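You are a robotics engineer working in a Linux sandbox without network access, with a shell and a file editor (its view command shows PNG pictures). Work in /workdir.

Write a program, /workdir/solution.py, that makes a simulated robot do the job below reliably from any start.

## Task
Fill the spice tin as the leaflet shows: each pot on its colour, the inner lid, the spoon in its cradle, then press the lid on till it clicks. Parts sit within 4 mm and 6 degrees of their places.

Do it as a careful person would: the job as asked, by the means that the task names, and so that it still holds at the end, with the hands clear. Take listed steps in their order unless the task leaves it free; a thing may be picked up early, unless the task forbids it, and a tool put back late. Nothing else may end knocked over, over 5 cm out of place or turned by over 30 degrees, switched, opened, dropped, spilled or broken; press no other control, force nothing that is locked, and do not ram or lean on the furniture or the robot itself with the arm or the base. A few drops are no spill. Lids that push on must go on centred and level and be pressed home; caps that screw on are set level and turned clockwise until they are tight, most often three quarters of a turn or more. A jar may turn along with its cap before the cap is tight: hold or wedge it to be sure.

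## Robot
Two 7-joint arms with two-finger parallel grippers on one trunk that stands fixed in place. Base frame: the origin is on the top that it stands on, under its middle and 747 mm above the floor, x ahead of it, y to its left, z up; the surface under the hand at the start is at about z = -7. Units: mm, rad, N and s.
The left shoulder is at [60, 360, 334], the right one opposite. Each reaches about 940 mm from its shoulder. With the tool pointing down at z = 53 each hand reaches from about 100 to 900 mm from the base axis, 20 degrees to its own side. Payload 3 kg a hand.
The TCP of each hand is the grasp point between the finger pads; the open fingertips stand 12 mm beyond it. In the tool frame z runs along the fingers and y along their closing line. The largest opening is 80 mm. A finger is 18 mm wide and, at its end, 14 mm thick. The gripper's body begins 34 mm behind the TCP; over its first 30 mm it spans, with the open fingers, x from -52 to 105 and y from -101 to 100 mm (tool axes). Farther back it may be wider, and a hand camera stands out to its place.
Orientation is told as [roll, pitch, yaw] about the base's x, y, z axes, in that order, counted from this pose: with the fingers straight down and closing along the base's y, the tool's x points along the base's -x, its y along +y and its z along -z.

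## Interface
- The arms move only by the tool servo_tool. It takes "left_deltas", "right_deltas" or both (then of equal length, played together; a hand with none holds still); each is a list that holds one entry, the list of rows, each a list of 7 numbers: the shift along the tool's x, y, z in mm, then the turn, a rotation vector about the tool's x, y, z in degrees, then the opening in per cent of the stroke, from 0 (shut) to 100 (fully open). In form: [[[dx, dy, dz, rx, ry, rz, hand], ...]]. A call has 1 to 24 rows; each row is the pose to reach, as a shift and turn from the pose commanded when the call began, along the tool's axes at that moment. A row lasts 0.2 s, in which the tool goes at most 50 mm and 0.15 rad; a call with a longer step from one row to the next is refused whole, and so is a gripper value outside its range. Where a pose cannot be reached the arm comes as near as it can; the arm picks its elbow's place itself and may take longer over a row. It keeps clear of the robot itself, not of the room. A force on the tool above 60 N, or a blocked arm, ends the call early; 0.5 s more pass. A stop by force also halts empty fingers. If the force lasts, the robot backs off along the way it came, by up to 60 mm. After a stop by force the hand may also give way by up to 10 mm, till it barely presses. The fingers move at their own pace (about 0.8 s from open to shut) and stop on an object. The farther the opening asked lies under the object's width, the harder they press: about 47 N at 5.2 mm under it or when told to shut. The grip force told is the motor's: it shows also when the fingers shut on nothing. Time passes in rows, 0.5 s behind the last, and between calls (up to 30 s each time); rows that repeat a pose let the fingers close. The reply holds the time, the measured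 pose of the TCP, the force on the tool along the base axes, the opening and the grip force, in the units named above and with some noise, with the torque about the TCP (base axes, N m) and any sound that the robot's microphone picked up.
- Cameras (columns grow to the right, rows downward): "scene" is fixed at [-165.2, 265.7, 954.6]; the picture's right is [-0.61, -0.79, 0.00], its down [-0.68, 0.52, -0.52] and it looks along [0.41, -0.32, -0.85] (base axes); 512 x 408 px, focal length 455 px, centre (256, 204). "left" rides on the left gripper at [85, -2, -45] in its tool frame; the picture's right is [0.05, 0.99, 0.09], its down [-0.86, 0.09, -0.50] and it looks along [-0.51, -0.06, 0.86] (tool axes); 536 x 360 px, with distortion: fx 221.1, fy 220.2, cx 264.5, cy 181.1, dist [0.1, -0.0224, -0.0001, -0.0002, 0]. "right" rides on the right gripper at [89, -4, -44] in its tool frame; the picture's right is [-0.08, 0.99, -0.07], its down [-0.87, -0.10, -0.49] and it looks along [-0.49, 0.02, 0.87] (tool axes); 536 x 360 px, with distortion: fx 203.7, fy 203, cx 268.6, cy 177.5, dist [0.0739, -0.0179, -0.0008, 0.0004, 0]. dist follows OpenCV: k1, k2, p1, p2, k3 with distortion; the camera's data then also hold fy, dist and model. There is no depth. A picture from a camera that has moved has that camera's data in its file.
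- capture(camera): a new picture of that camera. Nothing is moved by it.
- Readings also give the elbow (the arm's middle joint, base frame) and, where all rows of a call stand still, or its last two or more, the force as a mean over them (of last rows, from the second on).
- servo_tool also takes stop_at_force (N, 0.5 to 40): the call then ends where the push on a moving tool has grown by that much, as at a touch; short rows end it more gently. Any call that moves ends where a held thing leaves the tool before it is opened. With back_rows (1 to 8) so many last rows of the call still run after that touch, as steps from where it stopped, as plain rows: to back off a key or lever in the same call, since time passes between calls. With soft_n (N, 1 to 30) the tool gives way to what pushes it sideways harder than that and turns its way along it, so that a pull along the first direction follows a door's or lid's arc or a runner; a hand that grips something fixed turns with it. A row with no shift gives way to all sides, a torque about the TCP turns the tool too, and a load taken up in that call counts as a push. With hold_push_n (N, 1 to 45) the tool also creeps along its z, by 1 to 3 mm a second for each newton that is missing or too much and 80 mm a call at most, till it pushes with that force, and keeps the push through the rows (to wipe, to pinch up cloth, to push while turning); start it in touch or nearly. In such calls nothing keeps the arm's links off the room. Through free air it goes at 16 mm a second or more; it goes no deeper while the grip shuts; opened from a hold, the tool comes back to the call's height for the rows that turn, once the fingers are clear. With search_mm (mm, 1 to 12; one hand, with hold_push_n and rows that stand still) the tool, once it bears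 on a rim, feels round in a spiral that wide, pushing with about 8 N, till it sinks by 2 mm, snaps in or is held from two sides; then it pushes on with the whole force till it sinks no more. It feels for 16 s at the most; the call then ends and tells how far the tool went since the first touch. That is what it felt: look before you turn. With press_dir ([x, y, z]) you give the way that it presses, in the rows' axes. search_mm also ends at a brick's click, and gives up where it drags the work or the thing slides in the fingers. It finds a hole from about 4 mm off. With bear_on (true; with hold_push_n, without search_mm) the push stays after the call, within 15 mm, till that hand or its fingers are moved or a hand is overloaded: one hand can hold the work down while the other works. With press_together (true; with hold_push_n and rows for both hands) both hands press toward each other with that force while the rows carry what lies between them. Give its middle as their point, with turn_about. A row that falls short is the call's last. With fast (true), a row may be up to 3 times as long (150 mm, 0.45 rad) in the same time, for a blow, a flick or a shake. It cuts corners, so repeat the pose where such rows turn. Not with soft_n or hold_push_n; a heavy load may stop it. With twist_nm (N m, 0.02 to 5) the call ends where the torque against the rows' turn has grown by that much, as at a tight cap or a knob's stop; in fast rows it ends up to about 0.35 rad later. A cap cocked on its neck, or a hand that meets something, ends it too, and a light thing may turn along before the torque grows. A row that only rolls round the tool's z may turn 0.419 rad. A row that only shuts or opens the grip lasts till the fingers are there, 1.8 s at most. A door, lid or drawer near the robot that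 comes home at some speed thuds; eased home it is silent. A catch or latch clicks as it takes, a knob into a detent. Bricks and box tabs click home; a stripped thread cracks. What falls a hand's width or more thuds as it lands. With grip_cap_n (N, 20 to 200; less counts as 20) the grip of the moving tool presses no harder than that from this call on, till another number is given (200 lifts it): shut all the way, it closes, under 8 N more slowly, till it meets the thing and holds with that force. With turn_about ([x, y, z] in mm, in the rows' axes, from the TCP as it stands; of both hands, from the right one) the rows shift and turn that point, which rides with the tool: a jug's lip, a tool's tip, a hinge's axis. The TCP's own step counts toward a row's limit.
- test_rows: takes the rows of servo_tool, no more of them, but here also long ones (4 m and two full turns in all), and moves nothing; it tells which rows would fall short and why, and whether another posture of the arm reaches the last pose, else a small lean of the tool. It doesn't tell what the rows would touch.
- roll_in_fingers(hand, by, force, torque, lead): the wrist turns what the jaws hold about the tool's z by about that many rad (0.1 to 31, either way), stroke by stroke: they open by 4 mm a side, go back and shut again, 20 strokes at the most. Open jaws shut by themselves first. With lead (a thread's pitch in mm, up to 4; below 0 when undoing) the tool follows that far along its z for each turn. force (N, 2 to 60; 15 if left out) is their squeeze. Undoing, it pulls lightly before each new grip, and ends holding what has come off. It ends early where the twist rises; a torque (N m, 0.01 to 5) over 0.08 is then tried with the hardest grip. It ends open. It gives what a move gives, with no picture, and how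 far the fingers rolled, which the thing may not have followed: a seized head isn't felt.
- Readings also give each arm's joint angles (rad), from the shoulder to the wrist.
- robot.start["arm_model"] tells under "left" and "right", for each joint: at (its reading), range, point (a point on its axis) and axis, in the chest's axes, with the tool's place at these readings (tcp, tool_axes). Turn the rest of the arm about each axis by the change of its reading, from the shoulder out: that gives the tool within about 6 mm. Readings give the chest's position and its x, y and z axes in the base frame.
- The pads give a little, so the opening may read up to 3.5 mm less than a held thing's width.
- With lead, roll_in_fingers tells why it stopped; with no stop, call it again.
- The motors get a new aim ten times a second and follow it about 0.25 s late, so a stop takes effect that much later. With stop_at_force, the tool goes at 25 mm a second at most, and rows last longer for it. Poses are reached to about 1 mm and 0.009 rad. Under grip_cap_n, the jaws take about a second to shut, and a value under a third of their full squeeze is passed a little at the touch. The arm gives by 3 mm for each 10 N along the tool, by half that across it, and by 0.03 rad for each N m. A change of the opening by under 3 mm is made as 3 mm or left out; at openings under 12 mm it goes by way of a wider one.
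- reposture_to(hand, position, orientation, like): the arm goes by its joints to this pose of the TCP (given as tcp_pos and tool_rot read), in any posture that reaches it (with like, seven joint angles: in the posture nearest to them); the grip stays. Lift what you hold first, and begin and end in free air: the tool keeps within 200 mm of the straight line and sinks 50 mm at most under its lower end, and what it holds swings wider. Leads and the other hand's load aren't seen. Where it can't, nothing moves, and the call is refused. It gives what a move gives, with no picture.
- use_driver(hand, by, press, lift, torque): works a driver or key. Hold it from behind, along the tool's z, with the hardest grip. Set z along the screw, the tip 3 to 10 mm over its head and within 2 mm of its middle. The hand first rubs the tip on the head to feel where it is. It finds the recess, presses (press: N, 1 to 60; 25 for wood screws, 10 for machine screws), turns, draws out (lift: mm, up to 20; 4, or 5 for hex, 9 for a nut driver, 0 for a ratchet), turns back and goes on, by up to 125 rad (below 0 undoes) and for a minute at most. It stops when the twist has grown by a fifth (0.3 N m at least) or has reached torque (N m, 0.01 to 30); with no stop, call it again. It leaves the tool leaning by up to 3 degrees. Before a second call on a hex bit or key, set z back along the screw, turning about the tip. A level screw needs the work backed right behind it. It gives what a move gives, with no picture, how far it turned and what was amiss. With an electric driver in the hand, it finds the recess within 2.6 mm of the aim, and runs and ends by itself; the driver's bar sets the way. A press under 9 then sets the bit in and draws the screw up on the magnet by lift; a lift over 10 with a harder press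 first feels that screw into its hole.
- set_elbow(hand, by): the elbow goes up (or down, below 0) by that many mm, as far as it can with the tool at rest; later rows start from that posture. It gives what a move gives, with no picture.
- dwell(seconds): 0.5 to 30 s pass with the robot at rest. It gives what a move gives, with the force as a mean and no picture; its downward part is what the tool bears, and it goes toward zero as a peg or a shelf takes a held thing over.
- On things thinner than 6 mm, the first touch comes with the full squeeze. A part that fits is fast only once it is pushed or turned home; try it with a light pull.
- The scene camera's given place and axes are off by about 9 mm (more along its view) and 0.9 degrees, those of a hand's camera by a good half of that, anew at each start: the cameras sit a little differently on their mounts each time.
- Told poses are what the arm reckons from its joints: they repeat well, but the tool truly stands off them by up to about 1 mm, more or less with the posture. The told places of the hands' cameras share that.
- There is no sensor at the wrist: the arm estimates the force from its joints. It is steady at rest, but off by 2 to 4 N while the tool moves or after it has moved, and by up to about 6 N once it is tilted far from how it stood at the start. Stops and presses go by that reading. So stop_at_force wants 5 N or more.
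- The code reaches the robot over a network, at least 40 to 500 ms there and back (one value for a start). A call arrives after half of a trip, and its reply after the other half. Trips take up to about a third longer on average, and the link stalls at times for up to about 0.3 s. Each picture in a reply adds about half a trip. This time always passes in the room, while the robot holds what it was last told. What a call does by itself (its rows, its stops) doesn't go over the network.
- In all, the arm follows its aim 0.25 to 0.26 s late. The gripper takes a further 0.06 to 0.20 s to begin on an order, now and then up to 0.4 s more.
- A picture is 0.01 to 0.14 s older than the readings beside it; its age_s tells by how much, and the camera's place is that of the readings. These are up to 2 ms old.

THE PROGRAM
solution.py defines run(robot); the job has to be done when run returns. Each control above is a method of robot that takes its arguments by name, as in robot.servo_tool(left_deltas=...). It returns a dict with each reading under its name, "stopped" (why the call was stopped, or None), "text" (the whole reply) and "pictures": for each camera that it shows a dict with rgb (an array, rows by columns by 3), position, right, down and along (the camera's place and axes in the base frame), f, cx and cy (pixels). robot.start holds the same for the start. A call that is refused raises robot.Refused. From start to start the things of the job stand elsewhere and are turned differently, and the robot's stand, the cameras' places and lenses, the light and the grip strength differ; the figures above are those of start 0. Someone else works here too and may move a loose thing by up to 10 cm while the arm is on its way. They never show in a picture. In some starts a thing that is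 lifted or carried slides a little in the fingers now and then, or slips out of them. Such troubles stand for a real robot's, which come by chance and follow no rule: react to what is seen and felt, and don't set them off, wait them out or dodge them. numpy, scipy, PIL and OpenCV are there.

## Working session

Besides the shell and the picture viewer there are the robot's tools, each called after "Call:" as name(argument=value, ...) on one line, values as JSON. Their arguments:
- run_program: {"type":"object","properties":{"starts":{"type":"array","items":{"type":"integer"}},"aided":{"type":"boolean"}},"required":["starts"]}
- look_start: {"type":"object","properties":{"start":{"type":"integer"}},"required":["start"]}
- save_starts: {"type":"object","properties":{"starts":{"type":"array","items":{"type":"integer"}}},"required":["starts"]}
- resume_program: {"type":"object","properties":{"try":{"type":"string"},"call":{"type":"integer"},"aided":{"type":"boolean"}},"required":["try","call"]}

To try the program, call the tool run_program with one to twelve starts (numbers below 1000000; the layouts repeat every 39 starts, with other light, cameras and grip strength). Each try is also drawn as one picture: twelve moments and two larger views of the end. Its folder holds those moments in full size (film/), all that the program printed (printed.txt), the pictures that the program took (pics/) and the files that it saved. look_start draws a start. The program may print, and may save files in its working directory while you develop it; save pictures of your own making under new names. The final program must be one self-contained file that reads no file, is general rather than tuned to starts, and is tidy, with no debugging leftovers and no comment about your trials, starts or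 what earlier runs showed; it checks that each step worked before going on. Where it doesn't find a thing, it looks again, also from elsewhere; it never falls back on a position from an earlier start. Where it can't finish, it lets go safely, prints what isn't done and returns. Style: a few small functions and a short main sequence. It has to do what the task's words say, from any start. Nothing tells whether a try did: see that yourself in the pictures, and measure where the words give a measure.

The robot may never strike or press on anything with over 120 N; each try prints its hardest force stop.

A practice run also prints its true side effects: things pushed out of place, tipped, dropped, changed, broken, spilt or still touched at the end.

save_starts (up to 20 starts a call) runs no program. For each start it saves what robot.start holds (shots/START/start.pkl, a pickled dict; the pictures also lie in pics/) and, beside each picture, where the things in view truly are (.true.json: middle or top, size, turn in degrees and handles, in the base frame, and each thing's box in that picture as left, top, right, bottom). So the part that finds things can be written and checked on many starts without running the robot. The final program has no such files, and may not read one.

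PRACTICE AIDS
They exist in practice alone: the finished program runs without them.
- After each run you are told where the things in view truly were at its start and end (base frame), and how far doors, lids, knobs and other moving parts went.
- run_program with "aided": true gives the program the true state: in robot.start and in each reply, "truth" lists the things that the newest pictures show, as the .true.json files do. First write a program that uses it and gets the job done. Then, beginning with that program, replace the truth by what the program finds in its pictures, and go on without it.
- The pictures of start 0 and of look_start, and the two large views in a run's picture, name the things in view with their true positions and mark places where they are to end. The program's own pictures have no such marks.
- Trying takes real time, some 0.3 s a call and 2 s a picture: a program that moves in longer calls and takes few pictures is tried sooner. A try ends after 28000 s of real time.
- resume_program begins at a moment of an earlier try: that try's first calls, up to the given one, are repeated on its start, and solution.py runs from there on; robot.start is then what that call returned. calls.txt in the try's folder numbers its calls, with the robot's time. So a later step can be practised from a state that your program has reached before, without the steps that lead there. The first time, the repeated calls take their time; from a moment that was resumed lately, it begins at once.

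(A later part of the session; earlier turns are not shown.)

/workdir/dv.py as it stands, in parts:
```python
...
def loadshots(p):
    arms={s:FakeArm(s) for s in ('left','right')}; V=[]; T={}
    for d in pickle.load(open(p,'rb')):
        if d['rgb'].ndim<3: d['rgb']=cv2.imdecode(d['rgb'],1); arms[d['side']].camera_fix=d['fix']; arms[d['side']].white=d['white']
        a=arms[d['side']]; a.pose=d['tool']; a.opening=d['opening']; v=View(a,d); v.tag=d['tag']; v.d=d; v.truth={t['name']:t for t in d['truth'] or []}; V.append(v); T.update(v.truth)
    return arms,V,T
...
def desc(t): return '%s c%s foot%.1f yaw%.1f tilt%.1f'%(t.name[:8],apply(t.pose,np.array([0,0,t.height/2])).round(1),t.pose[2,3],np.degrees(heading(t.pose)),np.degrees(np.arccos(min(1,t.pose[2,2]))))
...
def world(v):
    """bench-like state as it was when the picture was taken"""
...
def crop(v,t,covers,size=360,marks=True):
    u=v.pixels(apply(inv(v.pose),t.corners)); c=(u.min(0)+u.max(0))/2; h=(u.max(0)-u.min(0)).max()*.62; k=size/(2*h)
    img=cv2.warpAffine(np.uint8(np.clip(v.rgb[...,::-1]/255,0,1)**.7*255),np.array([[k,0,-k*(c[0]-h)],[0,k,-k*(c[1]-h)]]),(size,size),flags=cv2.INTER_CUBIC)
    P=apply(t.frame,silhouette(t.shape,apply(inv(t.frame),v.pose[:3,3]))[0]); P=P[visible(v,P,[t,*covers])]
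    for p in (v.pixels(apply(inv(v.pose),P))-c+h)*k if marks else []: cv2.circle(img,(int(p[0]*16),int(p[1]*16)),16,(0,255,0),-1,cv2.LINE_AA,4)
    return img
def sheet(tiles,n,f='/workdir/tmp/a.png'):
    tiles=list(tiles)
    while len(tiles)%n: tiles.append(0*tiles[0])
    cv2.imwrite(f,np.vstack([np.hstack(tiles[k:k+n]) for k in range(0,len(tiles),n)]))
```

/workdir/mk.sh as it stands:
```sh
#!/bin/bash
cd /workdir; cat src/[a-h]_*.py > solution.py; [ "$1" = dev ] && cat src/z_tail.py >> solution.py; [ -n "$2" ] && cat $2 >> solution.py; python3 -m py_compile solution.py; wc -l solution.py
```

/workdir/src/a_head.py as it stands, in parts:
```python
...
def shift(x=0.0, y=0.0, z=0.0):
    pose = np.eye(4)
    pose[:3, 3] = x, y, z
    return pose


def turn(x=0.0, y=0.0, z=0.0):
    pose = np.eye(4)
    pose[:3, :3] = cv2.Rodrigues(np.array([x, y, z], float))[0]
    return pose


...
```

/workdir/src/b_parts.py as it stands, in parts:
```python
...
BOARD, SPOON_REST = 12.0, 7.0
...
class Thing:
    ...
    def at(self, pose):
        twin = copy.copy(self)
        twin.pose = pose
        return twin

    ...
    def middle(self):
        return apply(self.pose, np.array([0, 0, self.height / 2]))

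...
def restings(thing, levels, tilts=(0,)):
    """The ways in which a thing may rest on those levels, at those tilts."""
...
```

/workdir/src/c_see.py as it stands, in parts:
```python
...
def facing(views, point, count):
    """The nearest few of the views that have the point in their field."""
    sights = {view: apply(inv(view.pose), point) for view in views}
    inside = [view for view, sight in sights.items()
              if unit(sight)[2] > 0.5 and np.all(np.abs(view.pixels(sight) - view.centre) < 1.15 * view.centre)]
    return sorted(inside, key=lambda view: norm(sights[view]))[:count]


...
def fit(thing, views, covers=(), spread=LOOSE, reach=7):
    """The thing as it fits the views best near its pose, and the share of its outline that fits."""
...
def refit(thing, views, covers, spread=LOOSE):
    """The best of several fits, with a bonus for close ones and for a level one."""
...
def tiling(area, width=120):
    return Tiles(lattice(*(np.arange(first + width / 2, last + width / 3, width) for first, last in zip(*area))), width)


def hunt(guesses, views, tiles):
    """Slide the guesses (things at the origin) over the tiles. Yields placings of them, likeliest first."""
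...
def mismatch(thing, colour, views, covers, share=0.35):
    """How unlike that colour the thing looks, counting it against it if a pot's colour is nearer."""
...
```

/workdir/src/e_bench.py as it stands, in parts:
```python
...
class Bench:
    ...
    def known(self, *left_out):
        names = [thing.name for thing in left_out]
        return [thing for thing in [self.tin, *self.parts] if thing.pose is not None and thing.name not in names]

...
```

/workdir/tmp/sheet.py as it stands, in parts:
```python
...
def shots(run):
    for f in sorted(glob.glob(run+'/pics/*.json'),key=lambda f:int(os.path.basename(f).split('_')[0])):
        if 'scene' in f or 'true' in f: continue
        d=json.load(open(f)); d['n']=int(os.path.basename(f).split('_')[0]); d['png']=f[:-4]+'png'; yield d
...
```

Call:
run_program(starts=[112,175,13,35,14,27], aided=true)

```text
start 112: the program ran to its end; ended at 291 s after 185 calls; force stops 0; side effects: none; picture: runs/038_start112/film.png
truly, at the start (base frame, mm): yellow spice pot middle [361.0, 738.0, 20.0], turned -2.0 degrees; red spice pot middle [395.0, 508.0, 32.0], turned -58.0 degrees; green spice pot middle [429.0, 587.0, 32.0], turned -162.0 degrees; black spice pot middle [237.0, 670.0, 32.0], turned 25.0 degrees; blue spice pot middle [542.0, 713.0, 20.0], turned -119.0 degrees; orange spice pot middle [342.0, 633.0, 32.0], turned 173.0 degrees; purple spice pot middle [244.0, 548.0, 32.0], turned -96.0 degrees; flat inner lid middle [439.0, 123.0, 15.0], turned -130.0 degrees; brass spice spoon middle [260.0, 143.0, 16.0], turned -92.0 degrees; spice tin lid middle [249.0, -120.0, 24.0], turned -37.0 degrees; leaflet middle [668.0, 259.0, 126.0], turned -92.0 degrees; steel spice tin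 middle [350.0, 342.0, 43.0], turned -92.0 degrees; white prep board middle [376.0, 264.0, 3.0], turned -92.0 degrees
truly, at the end (base frame, mm): yellow spice pot middle [361.0, 738.0, 20.0], turned -2.0 degrees; red spice pot middle [395.0, 508.0, 32.0], turned -58.0 degrees; green spice pot middle [429.0, 587.0, 32.0], turned -162.0 degrees; black spice pot middle [237.0, 670.0, 32.0], turned 25.0 degrees; blue spice pot middle [542.0, 713.0, 20.0], turned -119.0 degrees; orange spice pot middle [342.0, 633.0, 32.0], turned 173.0 degrees; purple spice pot middle [244.0, 548.0, 32.0], turned -96.0 degrees; flat inner lid middle [439.0, 123.0, 15.0], turned -130.0 degrees; brass spice spoon middle [260.0, 143.0, 16.0], turned -92.0 degrees; green t-shirt middle [417.0, -403.0, -4.0], its own corners (two of the hem, then the upper outer ends) [[259.0, -602.0, -5.0], [560.0, -613.0, -4.0], [651.0, -310.0, -4.0], [190.0, -293.0, -4.0]], the middle of its top edge [423.0, -223.0, -5.0], 100% lying open
Stopped: test ends. Not put in: purple pot, red pot, yellow pot, orange pot, green pot, blue pot, black pot, inner lid, spoon, lid.

start 175: the program ran to its end; ended at 353 s after 193 calls; force stops 0; side effects: none; picture: runs/038_start175/film.png
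truly, at the start (base frame, mm): yellow spice pot middle [338.0, 269.0, 26.0], turned -74.0 degrees; red spice pot middle [173.0, 135.0, 26.0], turned 31.0 degrees; green spice pot middle [441.0, 183.0, 26.0], turned -104.0 degrees; black spice pot middle [445.0, 288.0, 26.0], turned 13.0 degrees; blue spice pot middle [341.0, 344.0, 15.0], turned -86.0 degrees; orange spice pot middle [476.0, 1.0, 26.0], turned 158.0 degrees; purple spice pot middle [265.0, 215.0, 26.0], turned -76.0 degrees; flat inner lid middle [407.0, -234.0, 10.0], turned 165.0 degrees; brass spice spoon middle [255.0, -251.0, 12.0], turned -57.0 degrees; spice tin lid middle [256.0, -485.0, 20.0], turned -177.0 degrees; leaflet middle [640.0, -90.0, 123.0], turned -85.0 degrees; white prep board middle [356.0, -115.0, -1.0], turned -85.0 degrees; steel spice tin middle [320.0, -39.0, 36.0], turned -85.0 degrees
truly, at the end (base frame, mm): yellow spice pot middle [338.0, 269.0, 26.0], turned -74.0 degrees; red spice pot middle [173.0, 135.0, 26.0], turned 31.0 degrees; green spice pot middle [441.0, 183.0, 26.0], turned -104.0 degrees; black spice pot middle [445.0, 288.0, 26.0], turned 13.0 degrees; blue spice pot middle [341.0, 344.0, 15.0], turned -86.0 degrees; orange spice pot middle [476.0, 1.0, 26.0], turned 158.0 degrees; purple spice pot middle [265.0, 215.0, 26.0], turned -76.0 degrees; flat inner lid middle [407.0, -234.0, 10.0], turned 165.0 degrees; spice tin lid middle [256.0, -485.0, 20.0], turned -177.0 degrees; white spoon middle [473.0, 863.0, 1.0], turned -70.0 degrees; wooden tasting tray middle [482.0, 875.0, 1.0], turned -85.0 degrees; blue ramekin middle [568.0, 925.0, 18.0], turned -85.0 degrees; steel spice tin middle [320.0, -39.0, 36.0], turned -85.0 degrees
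Stopped: test ends. Not put in: purple pot, red pot, yellow pot, orange pot, green pot, blue pot, black pot, inner lid, spoon, lid.

start 13: the program ran to its end; ended at 354 s after 191 calls; force stops 0; side effects: none; picture: runs/038_start13/film.png
truly, at the start (base frame, mm): yellow spice pot middle [376.0, 242.0, 36.0], turned 151.0 degrees; green spice pot middle [463.0, -39.0, 36.0], turned -90.0 degrees; black spice pot middle [492.0, 49.0, 36.0], turned -144.0 degrees; blue spice pot middle [498.0, 155.0, 36.0], turned -81.0 degrees; purple spice pot middle [461.0, 255.0, 36.0], turned -179.0 degrees; flat inner lid middle [397.0, -290.0, 18.0], turned -109.0 degrees; brass spice spoon middle [237.0, -285.0, 20.0], turned -91.0 degrees; spice tin lid middle [287.0, -569.0, 32.0], turned 113.0 degrees; leaflet middle [637.0, -163.0, 130.0], turned -91.0 degrees; steel spice tin middle [324.0, -78.0, 47.0], turned -91.0 degrees; white prep board middle [352.0, -158.0, 6.0], turned -91.0 degrees
truly, at the end (base frame, mm): yellow spice pot middle [376.0, 242.0, 36.0], turned 151.0 degrees; red spice pot middle [230.0, 138.0, 36.0], turned 71.0 degrees; green spice pot middle [463.0, -39.0, 36.0], turned -90.0 degrees; black spice pot middle [492.0, 49.0, 36.0], turned -144.0 degrees; blue spice pot middle [498.0, 155.0, 36.0], turned -81.0 degrees; orange spice pot middle [171.0, 239.0, 31.0], turned -83.0 degrees; purple spice pot middle [461.0, 255.0, 36.0], turned -179.0 degrees; flat inner lid middle [397.0, -290.0, 18.0], turned -109.0 degrees; brass spice spoon middle [237.0, -285.0, 20.0], turned -91.0 degrees; spice tin lid middle [287.0, -569.0, 32.0], turned 113.0 degrees; white spoon middle [563.0, 769.0, 8.0], turned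 -78.0 degrees; wooden tasting tray middle [574.0, 779.0, 8.0], turned -93.0 degrees; blue ramekin middle [668.0, 853.0, 24.0], turned -91.0 degrees
Stopped: test ends. Not put in: purple pot, red pot, yellow pot, orange pot, green pot, blue pot, black pot, inner lid, spoon, lid.

start 35: the program ran to its end; ended at 314 s after 185 calls; force stops 0; side effects: none; picture: runs/038_start35/film.png
truly, at the start (base frame, mm): yellow spice pot middle [429.0, 369.0, 34.0], turned -5.0 degrees; red spice pot middle [136.0, 506.0, 29.0], turned 70.0 degrees; green spice pot middle [329.0, 748.0, 23.0], turned 133.0 degrees; black spice pot middle [293.0, 612.0, 34.0], turned -57.0 degrees; blue spice pot middle [175.0, 651.0, 34.0], turned 174.0 degrees; orange spice pot middle [358.0, 543.0, 34.0], turned -36.0 degrees; purple spice pot middle [439.0, 630.0, 34.0], turned -146.0 degrees; flat inner lid middle [398.0, 135.0, 18.0], turned -168.0 degrees; brass spice spoon middle [217.0, 150.0, 19.0], turned 104.0 degrees; spice tin lid middle [211.0, -100.0, 27.0], turned 109.0 degrees; steel spice tin middle [295.0, 349.0, 44.0], turned -89.0 degrees; leaflet middle [609.0, 294.0, 130.0], turned -87.0 degrees; white prep board middle [325.0, 274.0, 7.0], turned -89.0 degrees
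truly, at the end (base frame, mm): yellow spice pot middle [429.0, 369.0, 34.0], turned -5.0 degrees; red spice pot middle [136.0, 506.0, 29.0], turned 70.0 degrees; green spice pot middle [329.0, 748.0, 23.0], turned 133.0 degrees; black spice pot middle [293.0, 612.0, 34.0], turned -57.0 degrees; blue spice pot middle [175.0, 651.0, 34.0], turned 174.0 degrees; orange spice pot middle [358.0, 543.0, 34.0], turned -36.0 degrees; purple spice pot middle [439.0, 630.0, 34.0], turned -146.0 degrees; flat inner lid middle [398.0, 135.0, 18.0], turned -168.0 degrees; brass spice spoon middle [217.0, 150.0, 19.0], turned 104.0 degrees; spice tin lid middle [211.0, -100.0, 27.0], turned 109.0 degrees; green t-shirt middle [403.0, -390.0, 0.0], its own corners (two of the hem, then the upper outer ends) [[256.0, -597.0, -1.0], [557.0, -591.0, 0.0], [631.0, -284.0, 1.0], [171.0, -293.0, 1.0]], the middle of its top edge [399.0, -209.0, -1.0], 100% lying open
Stopped: test ends. Not put in: purple pot, red pot, yellow pot, orange pot, green pot, blue pot, black pot, inner lid, spoon, lid.

start 14: the program ran to its end; ended at 331 s after 193 calls; force stops 0; side effects: none; picture: runs/038_start14/film.png
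truly, at the start (base frame, mm): yellow spice pot middle [486.0, -8.0, 38.0], turned -170.0 degrees; red spice pot middle [131.0, 248.0, 33.0], turned 153.0 degrees; green spice pot middle [267.0, 302.0, 38.0], turned -72.0 degrees; black spice pot middle [383.0, 358.0, 26.0], turned 119.0 degrees; blue spice pot middle [414.0, 190.0, 38.0], turned -154.0 degrees; orange spice pot middle [159.0, 186.0, 38.0], turned -90.0 degrees; purple spice pot middle [419.0, 272.0, 38.0], turned 92.0 degrees; flat inner lid middle [437.0, -258.0, 20.0], turned 10.0 degrees; brass spice spoon middle [261.0, -250.0, 22.0], turned -83.0 degrees; spice tin lid middle [326.0, -469.0, 33.0], turned -32.0 degrees; leaflet middle [644.0, -80.0, 132.0], turned -84.0 degrees
truly, at the end (base frame, mm): yellow spice pot middle [486.0, -8.0, 38.0], turned -170.0 degrees; red spice pot middle [131.0, 248.0, 33.0], turned 153.0 degrees; green spice pot middle [267.0, 302.0, 38.0], turned -72.0 degrees; black spice pot middle [383.0, 358.0, 26.0], turned 119.0 degrees; blue spice pot middle [414.0, 190.0, 38.0], turned -154.0 degrees; orange spice pot middle [159.0, 186.0, 38.0], turned -90.0 degrees; purple spice pot middle [419.0, 272.0, 38.0], turned 92.0 degrees; flat inner lid middle [437.0, -258.0, 20.0], turned 10.0 degrees; spice tin lid middle [326.0, -469.0, 33.0], turned -32.0 degrees; white spoon middle [422.0, 848.0, 9.0], turned -69.0 degrees; wooden tasting tray middle [431.0, 858.0, 9.0], turned -84.0 degrees; blue ramekin middle [506.0, 904.0, 24.0], turned -84.0 degrees
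Stopped: test ends. Not put in: purple pot, red pot, yellow pot, orange pot, green pot, blue pot, black pot, inner lid, spoon, lid.

start 27: the program ran to its end; ended at 226 s after 147 calls; force stops 0; side effects: none; picture: runs/038_start27/film.png
truly, at the start (base frame, mm): yellow spice pot middle [236.0, 731.0, 34.0], turned -42.0 degrees; red spice pot middle [411.0, 572.0, 34.0], turned 106.0 degrees; green spice pot middle [449.0, 658.0, 34.0], turned 114.0 degrees; black spice pot middle [319.0, 817.0, 23.0], turned 178.0 degrees; blue spice pot middle [228.0, 611.0, 34.0], turned 103.0 degrees; orange spice pot middle [439.0, 755.0, 34.0], turned 120.0 degrees; purple spice pot middle [352.0, 687.0, 34.0], turned 80.0 degrees; flat inner lid middle [418.0, 227.0, 16.0], turned 73.0 degrees; brass spice spoon middle [222.0, 221.0, 17.0], turned -91.0 degrees; spice tin lid middle [238.0, -32.0, 28.0], turned 26.0 degrees; steel spice tin middle [306.0, 429.0, 45.0], turned -91.0 degrees; white prep board middle [335.0, 349.0, 4.0], turned -91.0 degrees; leaflet middle [620.0, 346.0, 128.0], turned -91.0 degrees
truly, at the end (base frame, mm): yellow spice pot middle [236.0, 731.0, 34.0], turned -42.0 degrees; red spice pot middle [411.0, 572.0, 34.0], turned 106.0 degrees; green spice pot middle [449.0, 658.0, 34.0], turned 114.0 degrees; black spice pot middle [319.0, 817.0, 23.0], turned 178.0 degrees; blue spice pot middle [228.0, 611.0, 34.0], turned 103.0 degrees; orange spice pot middle [439.0, 755.0, 34.0], turned 120.0 degrees; purple spice pot middle [352.0, 687.0, 34.0], turned 80.0 degrees; flat inner lid middle [418.0, 227.0, 16.0], turned 73.0 degrees; brass spice spoon middle [222.0, 221.0, 17.0], turned -91.0 degrees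; spice tin lid middle [238.0, -32.0, 28.0], turned 26.0 degrees; green t-shirt middle [394.0, -317.0, -2.0], its own corners (two of the hem, then the upper outer ends) [[241.0, -520.0, -3.0], [542.0, -523.0, -2.0], [625.0, -218.0, -2.0], [164.0, -213.0, -2.0]], the middle of its top edge [395.0, -136.0, -3.0], 100% lying open
Stopped: test ends. Not put in: purple pot, red pot, yellow pot, orange pot, green pot, blue pot, black pot, inner lid, spoon, lid.
```

```bash
cd /workdir && ./mk.sh && ./lg.py 038 | cut -c1-400
```

```text
1345 solution.py
== 038_start112
 s1.015/sc0.85 s1.019/sc0.84 <SEEK #31 T red e0 tilt0/0> <SEEK #48 T spoon e2 tilt5/0> t1 END 290.7 cpu 85.8
== 038_start13
 s1.046/sc0.82 s1.047/sc0.76 <SEEK #35 T red e1 tilt0/0> <SEEK #54 T spoon e942 tilt49/0> [spoon c[516.7 656.6 8.5] yaw179.5 tilt49.8 ERR [279.7 941.6 -11.5] dyaw -89.5 ttilt 0] t1 END 353.6 cpu 194.
== 038_start14
 s1.006/sc0.88 s1.006/sc0.82 <SEEK #35 T red e1 tilt20/20> <SEEK #54 T spoon e3 tilt8/0> t1 END 331.3 cpu 95.1
== 038_start175
 s0.937/sc0.82 s0.937/sc0.84 <SEEK #35 T red e1 tilt0/0> <SEEK #54 T spoon e1 tilt0/0> t1 END 353.1 cpu 91.8
== 038_start27
 s1.051/sc0.80 s1.053/sc0.83 !!127.7 right arm stopped: stopped (right hand): arm was blocked (forearm on something outside); commanded pose !! <SEEK #38 T spoon e1 tilt0/0> [red pot MISSING TRUE [411.0, 572.0, 34.0] tilt 0] t1 END 226.2 cpu 77.8
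== 038_start35
 s0.949/sc0.79 s0.951/sc0.80 <SEEK #31 T red e1 tilt17/17> <SEEK #48 T spoon e2 tilt7/0> t1 END 314.4 cpu 85.0
```

```bash
cd /workdir && grep -n -B9 -A5 "TROUBLE.*blocked" runs/038_start27/log.txt | sed 's/head pan, tilt: \[[^]]*\]//' | cut -c1-230; echo; head -12 runs/038_start27/log.txt | sed 's/head pan, tilt: \[[^]]*\]//' | cut -c1-150; cat > tmp/v8.py <<'EOF'
import sys; sys.path.insert(0,'/workdir')
from dv import *
arms,V,T=loadshots('runs/038_start13/shots.pkl'); vs=V[35:55]; b=world(V[54]); p=b.T['spoon']; x=T['brass spice spoon']; c=x['centre']; known=b.known(p)
t=p.at(shift(*c)@turn(z=np.radians(x['yaw']))@shift(z=-p.height/2)); one,sc=refit(t,vs,known); print(desc(one),sc,mismatch(one,p.colour,vs,known))
g=restings(p,b.layout[2,3]+np.array([-BOARD,2,10])); H=list(itertools.islice(hunt(g,vs,tiling(b.area)),200)); M=np.array([mismatch(h,p.colour,vs,known) for h in H])
print([(k,int((M[:k]<.77).sum()),desc(h),round(float(fit(h,vs,known)[1]),2)) for k,h in enumerate(H) if norm(h.middle-c)<25]); print([h.middle[:2].round().tolist() for h in H[:60:5]])
sheet([crop(v,one,known,250) for v in facing(vs,t.middle,5)],5)
EOF
python3 tmp/v8.py
```

```text
28- 104.1      servo l [364.7 289.7 322.3] rot [ 0. 23.  0.] F [ 0.2  1.5 -0.2] w 80.1 q [ 0.2 -0.5  0.   2.5  0.1  1.5  0.2] 
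29- 106.7      servo l [407.7 169.  245.2] rot [-0. 40. -1.] F [-1.1  1.8  2.1] w 80.1 q [0.3 0.1 0.1 2.2 0.2 1.5 0.3] 
30- 110.3      servo l [350.7  47.7 303.3] rot [  0.  23. -51.] F [-0.3  1.  -0.7] w 80.1 q [ 0.5 -0.1  0.3  2.2 -0.   1.4 -0.1] 
31- 115.2      servo l [368.  390.8 322. ] rot [ 0. 23. 52.] F [ 1.  -1.2  1.3] w 80.1 q [-0.1 -0.5 -0.1  2.6  0.2  1.4  0.6] 
32- 118.9      servo l [386.4 549.9 321.2] rot [ 0. 28.  0.] F [ 0.3 -0.6  1.4] w 80.1 q [-0.1 -0.2 -0.3  2.3 -0.3  1.5 -0.3] 
33- 122.6      servo l [335.8 646.8 303. ] rot [ 0. 17. 68.] F [ 0.6 -1.1  0.3] w 80.1 q [-0.3 -0.3 -0.5  2.4 -0.   1.3  0.4] 
34- 124.0      servo l [335.4 646.6 319.3] rot [ 0. 17. 69.] F [ 0.9 -0.3  0.9] w 80.1 q [-0.3 -0.3 -0.5  2.4 -0.   1.3  0.4] 
35- 125.4      repos l [349.  780.2 320.2] rot [-0.  0. 55.] F [-0.2 -1.2  0.2] w 80.1 q [-0.4 -0.1 -0.6  2.2 -0.1  1.   0.1] 
36- 127.7      repos r [ 551.2 -308.5  320.4] rot [2. 0. 5.] F [-0.8  0.6  3.2] w 80.1 q [ 1.  -0.2 -0.9  2.3 -0.2  1.   0.2] the right forearm leant on something, up to 37 N | hardest press of base, trunk or arm so far: 32 N | st
37: 127.7 TROUBLE the right arm stopped: stopped (right hand): the arm was blocked (forearm on something outside); the commanded pose is now the measured one
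38- 130.1      repos l [430.4 274.2 320.5] rot [ 0.  0. -0.] F [-0.4  0.2  0.4] w 80.1 q [ 0.2 -0.5  0.   2.6  0.   1.   0.2] hardest press of base, trunk or arm so far: 32 N | stops so far: 1
39- 132.2      servo l [364.  290.6 322.5] rot [-0. 23.  0.] F [ 1.2 -0.3  0.5] w 80.1 q [ 0.2 -0.5 -0.   2.5  0.1  1.5  0.2] hardest press of base, trunk or arm so far: 32 N | stops so far: 1
40- 135.4      servo l [407.3 170.  245. ] rot [ 0. 40. -0.] F [-0.6  2.   1.7] w 80.1 q [0.3 0.1 0.1 2.2 0.2 1.5 0.3] hardest press of base, trunk or arm so far: 32 N | stops so far: 1
41- 139.1      servo l [350.6  47.6 304. ] rot [ -0.  23. -52.] F [0.1 0.9 0. ] w 80.1 q [ 0.5 -0.1  0.3  2.2 -0.   1.4 -0.1] hardest press of base, trunk or arm so far: 32 N | stops so far: 1
42- 144.7      servo l [369.3 390.2 321.3] rot [-0. 23. 51.] F [0.6 0.8 0.9] w 80.1 q [-0.1 -0.5 -0.2  2.6  0.2  1.4  0.7] hardest press of base, trunk or arm so far: 32 N | stops so far: 1

   1.0      servo r [485.   18.9 320. ] rot [0. 0. 0.] F [-0.1 -0.2 -1.1] w 80.1 q [ 0.7  0.1  0.1  2.  -0.   1.1  0.7] 
   2.9      repos r [ 568.6 -321.   319.6] rot [-0. -0.  5.] F [ 0.9 -0.8  1.9] w 80.1 q [ 0.5 -0.1 -0.4  2.2 -0.1  1.   0. ] 
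   5.1      servo l [363.7 289.7 323.3] rot [ 0. 23.  0.] F [1.  1.6 1.2] w 80.1 q [-0.1 -0.5  0.3  2.5  0.2  1.5  0.1] 
   7.5      servo l [408.2 169.  245.7] rot [-0. 40. -1.] F [-1.3  1.2  1.5] w 80.1 q [-0.   0.1  0.4  2.2  0.2  1.5  0.3] 
  11.2      servo l [350.   47.9 303.7] rot [  0.  23. -52.] F [0.2 0.5 0.6] w 80.1 q [ 0.2 -0.1  0.6  2.2  0.   1.4 -0.1] 
  12.9      servo l [350.3  48.3 319.8] rot [  0.  23. -51.] F [-0.9  0.4 -1. ] w 80.1 q [ 0.2 -0.1  0.6  2.2  0.   1.5 -0.1] 
  15.5      repos l [568.1 319.9 320.1] rot [-0. -0. -5.] F [ 0.7 -0.9  0.8] w 80.1 q [ 0.5 -0.1 -0.4  2.2 -0.1  1.   0. ] 
  17.2      repos r [ 430.3 -275.2  320.1] rot [ 0. -0. -0.] F [ 1.7 -0.9  1.2] w 80.1 q [ 0.2 -0.5  0.   2.6  0.   1.   0.2] 
  19.3      servo r [ 363.8 -289.7  323.1] rot [-0. 23.  0.] F [ 2.  -0.4  2. ] w 80.1 q [ 0.2 -0.5 -0.   2.5  0.1  1.5  0.2] 
  21.8      servo r [ 408.  -169.2  245.2] rot [-0. 40.  0.] F [-0.6 -2.9  1.9] w 80.1 q [0.3 0.1 0.1 2.2 0.2 1.5 0.3] 
  25.5      servo r [350.3 -47.6 303.5] rot [ 0. 23. 52.] F [ 0.5 -2.   1.1] w 80.1 q [ 0.5 -0.1  0.3  2.2 -0.   1.4 -0.1] 
  25.5   measure s1.051 sc0.80 tin c[305.8 428.3  45.4] yaw29.6 tilt0.0 ERR [-0.2 -0.7  0.4] dyaw 120.6 ttilt 0 (0.2s)
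spoon c[ 236.7 -287.1   19.9] foot15.8 yaw-90.6 tilt0.0 0.46759848816920135 0.1350191749228411
[(0, 0, 'spoon c[ 237.  -288.    18.2] foot14.0 yaw-90.0 tilt0.0', 0.47), (1, 1, 'spoon c[ 240.  -288.    18.2] foot14.0 yaw-82.5 tilt0.0', 0.4), (2, 2, 'spoon c[ 234.  -288.    18.2] foot14.0 yaw-97.5 tilt0.0', 0.42), (3, 3, 'spoon c[ 237.  -288.    10.2] foot6.0 yaw-90.0 tilt0.0', 0.35), (4, 4, 'spoon c[ 243.  -288.    18.2] foot14.0 yaw-75.0 tilt0.0', 0.36), (5, 5, 'spoon c[ 234.  -285.    10.2] foot6.0 yaw-97.5 tilt0.0', 0.33), (6, 6, 'spoon c[ 231.  -282.    -3.8] foot-8.0 yaw-97.5 tilt0.0', 0.35), (7, 7, 'spoon c[ 240.  -285.    10.2] foot6.0 yaw-82.5 tilt0.0', 0.3), (8, 8, 'spoon c[ 234.  -285.    -3.8] foot-8.0 yaw-90.0 tilt0.0', 0.34), (9, 9, 'spoon c[ 237.  -282.    -3.8] foot-8.0 yaw-82.5 tilt0.0', 0.32)]
[[237.0, -288.0], [234.0, -285.0], [525.0, -231.0], [345.0, -267.0], [531.0, -237.0], [525.0, -246.0], [531.0, -165.0], [234.0, -231.0], [90.0, 291.0], [525.0, -285.0], [240.0, -231.0], [297.0, -48.0]]
```

View /workdir/tmp/a.png

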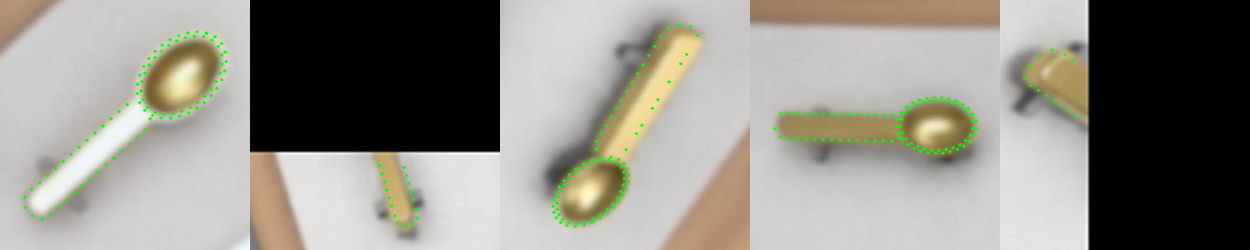

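```bash
cd /workdir && wc -l src/*.py && cat src/e_bench.py
```

```text
   69 src/a_head.py
  182 src/b_parts.py
  335 src/c_see.py
  142 src/d_arm.py
  216 src/e_bench.py
   13 src/exp_common.py
   60 src/explore_arm.py
  155 src/f_find.py
  246 src/g_job.py
   67 src/z_tail.py
 1485 total


# ---------------------------------------------------------------- the workplace

AREA = (60, -780), (660, 900)
# Where the left camera looks to cover the table: x, y, distance, yaw, pitch. The right one mirrors it.
INNER_SIGHTS = [(350, 290, 400, 0, 0.4), (310, 170, 340, 0, 0.7), (340, 60, 380, -0.9, 0.4)]
OUTER_SIGHTS = [(360, 380, 400, 0.9, 0.4), (340, 550, 400, 0, 0.5), (340, 660, 380, 1.2, 0.3)]
CAMERA, GAZE = shift(87, 0, -45), np.array([-0.5, 0, 0.87])  # roughly, in the tool frame
HIGH = 320  # a hand at this height passes over the leaflet
UPRIGHT = 510  # at this reach the upper arm stands upright, so that the shoulder can be twisted freely
LEANS = np.radians([-55, -43, -36, -28, -20, -10, 0, 10, 20, 26, 32, 38, 45, 57, 70])
# Grips on a toppled pot: place along its axis, width, depth of the fingertips past the axis, the tool's two leans.
RESCUES = ([(46.5, 15.5, depth, 0, lean) for depth in (5, -1) for lean in (-90, -70, -45, 45, 60, 75, 90)]
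           + [(z, 55, depth, 0, lean) for z, depth in ((18, 8), (9, 0), (18, -4), (27, -4), (18, -12), (27, -12))
              for lean in (-150, -120, -90, -60, *range(45, 170, 15))]
           + [(width / 2, width, depth, lean, 0) for width, depth in ((36, -12), (53, 4)) for lean in (-90, 90)])
Move = namedtuple("Move", "cost take leave opening width")
TRUNK = Thing("trunk", pose=np.eye(4), shape=TIN._replace(tubes=[disc(75, -60, 290)] + [
    (60, y, 0, radius, -60, top) for y in (-360, 360) for radius, top in ((104, 130), (86, 600))]))


def viewpoint(target, distance, yaw, pitch):
    """The tool pose from which the hand's camera faces the target."""
    return shift(*target) @ turn(z=yaw) @ turn(y=pitch) @ DOWN @ inv(CAMERA) @ shift(*-distance * GAZE)


def grips(part):
    """Ways to hold a part: the tool's poses in its frame before and after the fingers shut, openings and prices.

    There is a row for each kind of grip and a column for each yaw. Fingers that come down askew
    turn the part into line as they shut.
    """
    scale = part.scale
    kinds = [(shift(scale * x, 0, scale * tips + 12 * np.cos(lean) + 8 * np.sin(abs(lean))), askew,
              turn(y=lean) @ DOWN, scale * width, 15 + 38 * askew ** 2, price)
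             for width, tips, x, askew, price in part.shape.holds for lean in LEANS]
    if part.is_toppled:
        kinds = [(shift(z=scale * z), 0, turn(*np.radians(leans)) @ DOWN @ shift(z=depth - 12), scale * width, 9,
                  0.7 * (12 - depth) * np.sin(np.radians(norm(leans)))) for z, width, depth, *leans in RESCUES]
    yaws = np.array([turn(z=yaw) for yaw in around(2 if part.shape is SPOON else 24)])
    rows = [(place @ yaws @ turn(z=askew) @ tool, place @ yaws @ tool, width + play, width, price)
            for place, askew, tool, width, play, price in kinds]
    return map(np.array, zip(*rows))


class Bench:
    """The two arms, of which one works while the other stands aside, and what is known of the things."""

    def __init__(self, robot):
        self.arms = [Arm(robot, "left"), Arm(robot, "right")]
        self.arm, self.aside = self.arms[0], {}
        self.tin = self.layout = self.wells = None
        self.parts, self.seated = [], []
        self.taken_at = self.swung_to = None
        self.slants = itertools.cycle((1.0, -1.5, -2.4, 1.6, -0.8))

    def known(self, *left_out):
        names = [thing.name for thing in left_out]
        return [thing for thing in [self.tin, *self.parts] if thing.pose is not None and thing.name not in names]

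    def base(self, part):
        """The thing that has the part's seat: the inner lid for the spoon, else the tin."""
        return self.parts[-3] if part.shape is SPOON else self.tin

    def goal(self, part, stop=None):
        """Where the part is to go: to its seat, unless there is a stopover."""
        base = self.base(part)
        seat = shift(*base.middle[:2], self.tin.pose[2, 3]) @ turn(z=heading(base.pose))
        return seat @ shift(*base.scale * part.seat[:3, 3]) if stop is None else stop

    def is_over_tin(self, pose):
        return pose is not None and norm((pose - self.tin.pose)[:2, 3]) < self.tin.radius

    def is_covered(self):
        return self.is_over_tin(self.parts[-1].pose)

    @property
    def area(self):
        """The stretch of the table on which parts are sought: what the hands can work on beside the tin."""
        return np.clip([self.layout[:2, 3] - 720, self.layout[:2, 3] + 720], *AREA)

    @property
    def clearance(self):
        """The height of a hand from which a held part passes over the tin."""
        return self.layout[2, 3] + 130 * self.tin.scale + 12

    def above(self, poses):
        lifted = np.array(poses)
        lifted[..., 2, 3] = np.maximum(poses[..., 2, 3], self.clearance)
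        return lifted

    def crowding(self, poses, hand, things, least_gap=2):
        """How near the hand comes to anything at these poses; infinite where it would touch."""
        points = hand @ np.swapaxes(poses[..., :3, :3], -1, -2) + poses[..., None, :3, 3]
        beside, behind, up = np.moveaxis(apply(inv(self.layout), points), -1, 0)
        leaflet = 205 + 0.45 * up - behind
        gap = np.min([up + BOARD, 830 - np.abs(beside), np.maximum(leaflet, 4 + leaflet / 30)]
                     + [thing.distance(points) for thing in things + [TRUNK]], axis=(0, -1))
        return np.where(gap > least_gap, 30 / (np.abs(gap - least_gap) + 1), np.inf)

    def costs(self, arm, part, pose, holds, openings):
        """The cost of each of these grips on the part at that pose."""
        tools, there = pose @ holds, part.at(pose)
        costs = arm.strain(np.linspace(tools, self.above(tools), 3)).max(axis=0)
        costs += 12 * (1 + np.minimum(holds[..., 2, 2], tools[..., 2, 2]))  # leaning
        for gap in (apart(tools, tried) for tried in arm.dead_ends):
            costs += np.where(gap < 0.01, np.inf, 20 * np.exp(-(gap / 35) ** 2))
        costs[tools[..., 2, 2] > -0.48] = np.inf
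        near = [thing for thing in self.known(part) if thing.distance(there.middle) < 280]
        tip, least_gap = (12, 0) if part.is_toppled else (6, 2)
        for opening, (back, weight) in itertools.product(set(openings), ((0, 0.8), (18, 0.2), (40, 0.2))):
            chosen, hand = np.isfinite(costs) & (openings == opening)[:, None], hand_points(opening, tip) - (0, 0, back)
            costs[chosen] += weight * self.crowding(tools[chosen], hand, near + [there], least_gap)
        return costs

    def best_move(self, arm, part, stop):
        """The cheapest move that brings a part to its goal."""
        goal, (takes, leaves, openings, widths, prices) = self.goal(part, stop), grips(part)
        total = (self.costs(arm, part, part.pose, takes, openings)[:, :, None]
                 + self.costs(arm, part, goal, leaves, openings)[:, None] + prices[:, None, None])
        total[np.any(takes != leaves, axis=(1, 2, 3))] += np.inf if stop is None else 4
        if part.shape.is_round:
            total += 0.3 * np.abs(wrap(around(24) + heading(goal) - around(24)[:, None] - heading(part.pose)))
        else:
            total += np.where(np.eye(takes.shape[1]), 0, np.inf)
        row, i, j = np.unravel_index(np.argmin(total), total.shape)
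        return Move(total[row, i, j], part.pose @ takes[row, i], goal @ leaves[row, j], openings[row], widths[row])

    def plan(self, part, stop):
        """The best move that the working arm can really make, if need be from another posture."""
        arm = self.arm
        for _ in range(16):
            move = self.best_move(arm, part, stop)
            if move.cost == np.inf:
                break
            arm.width = move.opening
            over, play = self.above(move.take), [shift(x, y, -3) @ move.leave for x, y in lattice((-3, 3), (-3, 3))]
            there = [*arm.route(arm.pose, over), move.take, over]
            onward = arm.route(over, self.above(move.leave)) + play
            reached = 0 if arm in self.aside else arm.reaches(there + onward)
            if reached == len(there + onward):
                return move
            if not self.swing(move.take):
                arm.dead_ends.append(move.take if reached < len(there) else move.leave)
        raise Trouble(f"the {arm.side} arm can't move the {part.name}")

    def swing(self, pose):
        """Bring the arm into its natural posture, high above a pose. False if it already stands about so."""
        arm = self.arm
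        bearing, radius, *_, roll = arm.polar(pose)
        target = arm.unpolar(bearing, np.clip(radius, 380, 480), HIGH, 0, 0, roll)
        if arm.pose is self.swung_to and apart(target, arm.pose) < 80:
            return False
        arm.rise(HIGH)
        arm.reposture(target)
        self.aside.pop(arm, None)
        self.swung_to = arm.pose
        return True

    def travel(self, *poses):
        """Bring the working hand to the first of these poses above the things to which it finds a way."""
        arm = self.arm
        for pose, afresh in itertools.product(poses, (False, True)):
            is_far = norm((pose - arm.pose)[:2, 3]) > 100
            if afresh or arm in self.aside or (is_far and arm.is_splayed() and not arm.load):
                self.swing(pose)
            for route in (arm.route(arm.pose, pose, berth) for berth in (320, 400)):
                if arm.reaches(route) == len(route):
                    arm.follow(route, pace=25 if arm.load else 45)
                    return
        raise NoWay(f"the {arm.side} arm finds no way")

    def room(self, arm):
        """How far a hand may go to its side. There may be a wall beyond the work and the robot's own width."""
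        return 320 if self.layout is None else np.clip(arm.sign * self.layout[1, 3] + 670, 320, 780)

    def use(self, arm):
        """Work with this arm. The other stands aside, its upper arm upright and its slim side toward the work."""
        for other in self.arms:
            if other is not arm and self.aside.get(other, 0) < self.room(other) - 20:
                bearing = np.arcsin((other.sign * self.room(other) - other.shoulder[1]) / UPRIGHT)
                toward = -other.sign * 0.6 if self.layout is None else other.polar(self.layout @ DOWN)[0]
                other.rise(HIGH)
                other.reposture(other.unpolar(bearing, UPRIGHT, HIGH, 0, 0, 0), other.sign * (bearing - toward))
                self.aside[other] = self.room(other)
        self.arm = arm

    def use_nearer(self, spot):
        """Change to the other arm if the hand is empty and that arm is much nearer to the spot."""
        if not self.arm.load:
            self.use(min(self.arms, key=lambda arm: norm(spot - arm.shoulder) + 450 * (arm is not self.arm)))

    def look_at(self, target, slant=0.0, distance=270, pitch=0.25, earlier=()):
        """A picture of the target from about that angle beside the line from the shoulder, unlike earlier ones."""
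        arm, tries = self.arm, lattice(around(24) - np.pi, (-0.4, -0.15, 0.1, 0.35, 0.6, 0.85))
        bearing = arm.polar(shift(*target) @ DOWN)[0]
        poses = np.array([self.above(viewpoint(target, distance, bearing + yaw, lean)) for yaw, lean in tries])
        cost = arm.strain(poses) + self.crowding(poses, hand_points(80, 12), [])
        cost += (tries - (slant, pitch)) ** 2 @ (3, 8)
        for view in earlier:
            parallax = norm(unit((poses @ CAMERA)[:, :3, 3] - target) - unit(view.pose[:3, 3] - target), axis=1)
            cost += 8 * np.exp(-(parallax / 0.25) ** 2)
        self.travel(*poses[np.argsort(cost)[:np.isfinite(cost).sum()][:40:8]])
        return arm.look()

    def survey(self, arm, sights):
        """Pictures of the table from those sights for which the arm has room."""
        views = []
        self.use(arm)
        for x, y, distance, yaw, pitch in sights:
            if y < self.room(arm):
                arm.rise(HIGH - 80)
                self.travel(viewpoint((x, arm.sign * y, 0), distance, arm.sign * yaw, pitch))
                views.append(arm.look())
        return views
```

```bash
cd /workdir && cat src/f_find.py
```

```text
# ---------------------------------------------------------------- finding

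# The merit of a find that ends a search, and the least that counts near the old place and in a last, wide search.
SURE_FIND, NEAR_FIND, WIDE_FIND = 0.45, 0.27, 0.18


def find_tin(bench, views):
    """Find the tin in a survey, then measure it and true up the cameras from close by."""
    guesses = [Thing("tin", TIN, scale, shift(z=6) @ turn(z=yaw))
               for scale, yaw in lattice((0.93, 1.0, 1.07), around(24)[:4])]
    fits = [fit(rough, views, spread=(8, 8, 8, 0, 0, 0.1), reach=14)
            for rough in itertools.islice(hunt(guesses, views, tiling(AREA)), 9)]
    if not fits:
        return False
    tin, _ = measure_tin(max(fits, key=lambda pair: pair[1])[0], views)
    bench.tin, _ = read_wells(tin, views)
    bench.layout = bench.tin.pose
    for arm in bench.arms[::-1]:
        views += bench.survey(arm, OUTER_SIGHTS)
        views += [bench.look_at(tin.middle, arm.sign * slant, 220) for slant in (0.4, -0.8, -2.0)]
    tin, score = measure_tin(tin, views)
    bench.tin, bench.wells = read_wells(tin, views)
    bench.layout = bench.tin.pose
    return score > GOOD_FIT


def find_everything(bench):
    """Survey the table for the tin and the parts, and look again for any that is missing."""
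    for _ in range(3):
        views = []
        for arm in bench.arms:
            views += bench.survey(arm, INNER_SIGHTS)
            centre_camera(arm, views[-len(INNER_SIGHTS):])
        if find_tin(bench, views):
            break
    else:
        raise Trouble("the tin is nowhere to be seen")
    kinds = [[(name + " pot", POT, POT_COLOURS[name], seat) for name, seat in bench.wells.items()],
             [("inner lid", INNER_LID, CHARCOAL, shift(z=LEDGE))],
             [("spoon", SPOON, BRASS, CRADLE)], [("lid", LID, WALNUT, shift(z=LID_SEAT))]]
    for kind in kinds:
        group = [Thing(name, shape, bench.tin.scale, None, colour, seat) for name, shape, colour, seat in kind]
        levels = [2, -BOARD] + [SPOON_REST + 2] * (group[0].shape is SPOON)
        guesses = restings(group[0], bench.layout[2, 3] + np.array(levels))
        for part, (_, pose) in search(group, guesses, views, tiling(bench.area), bench.known()).items():
            update(bench, part, pose)
        bench.parts += group
    for part in bench.parts:
        if part.pose is None:
            with suppress(Trouble):  # it is sought again when its turn comes
                find(bench, part)


def model_of(bench, thing, contents):
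    """What to match to the pictures for this thing (the tin with those contents), and what may hide it."""
    if thing is bench.tin:
        return joined(thing, contents), bench.known(thing, *contents)
    return thing, bench.known(thing)


def update(bench, thing, pose):
    """Note a new pose. The tin takes its contents along; a level part stands at one of a few heights."""
    if thing is bench.tin:
        for part in bench.seated:
            part.pose = pose @ inv(thing.pose) @ part.pose
    elif thing is not bench.arm.load and pose[2, 2] > 0.9995:
        levels, limit = [-BOARD, 0, thing.scale * SPOON_REST * (thing.shape is SPOON)], 4.5
        if bench.is_over_tin(pose):
            levels, limit = [thing.scale * thing.seat[2, 3]], 2
        change = min(bench.layout[2, 3] - pose[2, 3] + np.array(levels), key=abs)
        pose = shift(z=change * (abs(change) < limit)) @ pose
    thing.pose = pose


def track(bench, thing, *earlier):
    """Update a thing's pose from the present picture and earlier ones. False if it isn't near its old place."""
    view, is_tin, is_held = bench.arm.look(), thing is bench.tin, thing is bench.arm.load
    model, covers = model_of(bench, thing, [part for part in bench.seated if part.shape is POT])
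    seen, score = refit(model, [view, *earlier], covers, ON_TABLE if is_tin else IN_HAND if is_held else AT_REST)
    least = FAIR_FIT if is_tin or norm(seen.middle - model.middle) < 4 else GOOD_FIT
    if score < least or not (is_held or mismatch(seen, thing.colour, [view], covers) < FAR_COLOUR):
        return False
    update(bench, thing, seen.pose)
    return True


def is_there(bench, part):
    """Whether the present picture by itself shows the part at its noted pose."""
    return fit(part, [bench.arm.look()], bench.known(part), AT_REST, reach=3)[1] > FAIR_FIT / 2


def whereabouts(bench, model, views, area, covers):
    """Guesses at how a lost thing may rest, likeliest first, and the tiles on which to try them."""
    board, tiles = bench.layout[2, 3], tiling(area)
    if model.seat is None:
        yield [model.at(shift(z=board) @ turn(z=heading(model.pose) + yaw)) for yaw in (-0.3, 0, 0.3)], tiles
        return
    for levels in ((-BOARD, 2, 10), [RIM - 6]):
        yield restings(model, board + np.array(levels)), tiles
    ways = [((-8, LEDGE), [0.2]), ([-4], (0.4, 0.65))]
    if model.shape is POT:
        tiles = tiles_in_colour(model.at(shift(z=board + 8)), views, area, covers)
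        ways = [((-BOARD, 3, 40), [1.57]), ((-BOARD, 3), [2.43]), ((-8, 8, 24, 40), (0, 0.3, 0.6, 0.9, 1.25, 1.9))]
    for levels, tilts in ways:
        yield restings(model, board + np.array(levels), tilts), tiles


def seek(bench, thing, views, area, least_merit):
    """Search an area for a thing that has been moved or has fallen."""
    (model, covers), finds = model_of(bench, thing, bench.seated), [(0, None)]
    for guesses, tiles in whereabouts(bench, model, views, area, covers):
        finds += search([model], guesses, views, tiles, covers).values()
        merit, pose = max(finds, key=lambda pair: pair[0])
        if merit > SURE_FIND:
            break
    if merit > least_merit:
        update(bench, thing, pose)
    return merit > least_merit


def find_nearby(bench, thing, views, anew):
    """Look for a thing round its old place, from several sides. Adds its pictures to the views."""
    spot = np.r_[thing.middle[:2], bench.layout[2, 3] + 30]
    bench.use_nearer(spot)
    views.append(bench.look_at(spot, 0, 250, 0.45))
    if not anew and track(bench, thing):
        return True
    for slant in itertools.islice(bench.slants, 2):
        views.append(bench.look_at(spot, bench.arm.sign * slant, 290, 0.1, views))
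    return seek(bench, thing, views, (spot[:2] - 180, spot[:2] + 180), NEAR_FIND)


def comb(bench):
    """Pictures of the whole table: from high up, then from closer by and from other sides each time."""
    views = [view for arm in bench.arms for view in bench.survey(arm, INNER_SIGHTS + OUTER_SIGHTS)]
    for spot in apply(bench.layout, lattice((400, 220, -200, -380), (-70, 90), [0])):
        with suppress(NoWay):
            bench.use_nearer(spot)
            views.append(bench.look_at(spot, bench.arm.sign * next(bench.slants), 290, 0.1))
    return views


def find(bench, thing, anew=False):
    """Bring a thing's pose up to date, looking ever more widely unless it is at its old place."""
    views = [bench.arm.look()]
    if thing.pose is not None:
        with suppress(NoWay):
            if (not anew and track(bench, thing)) or find_nearby(bench, thing, views, anew):
                return
    if not bench.arm.load:
        views += comb(bench)
    if not seek(bench, thing, views, bench.area, WIDE_FIND):
        raise Trouble(f"the {thing.name} is nowhere to be seen")
```

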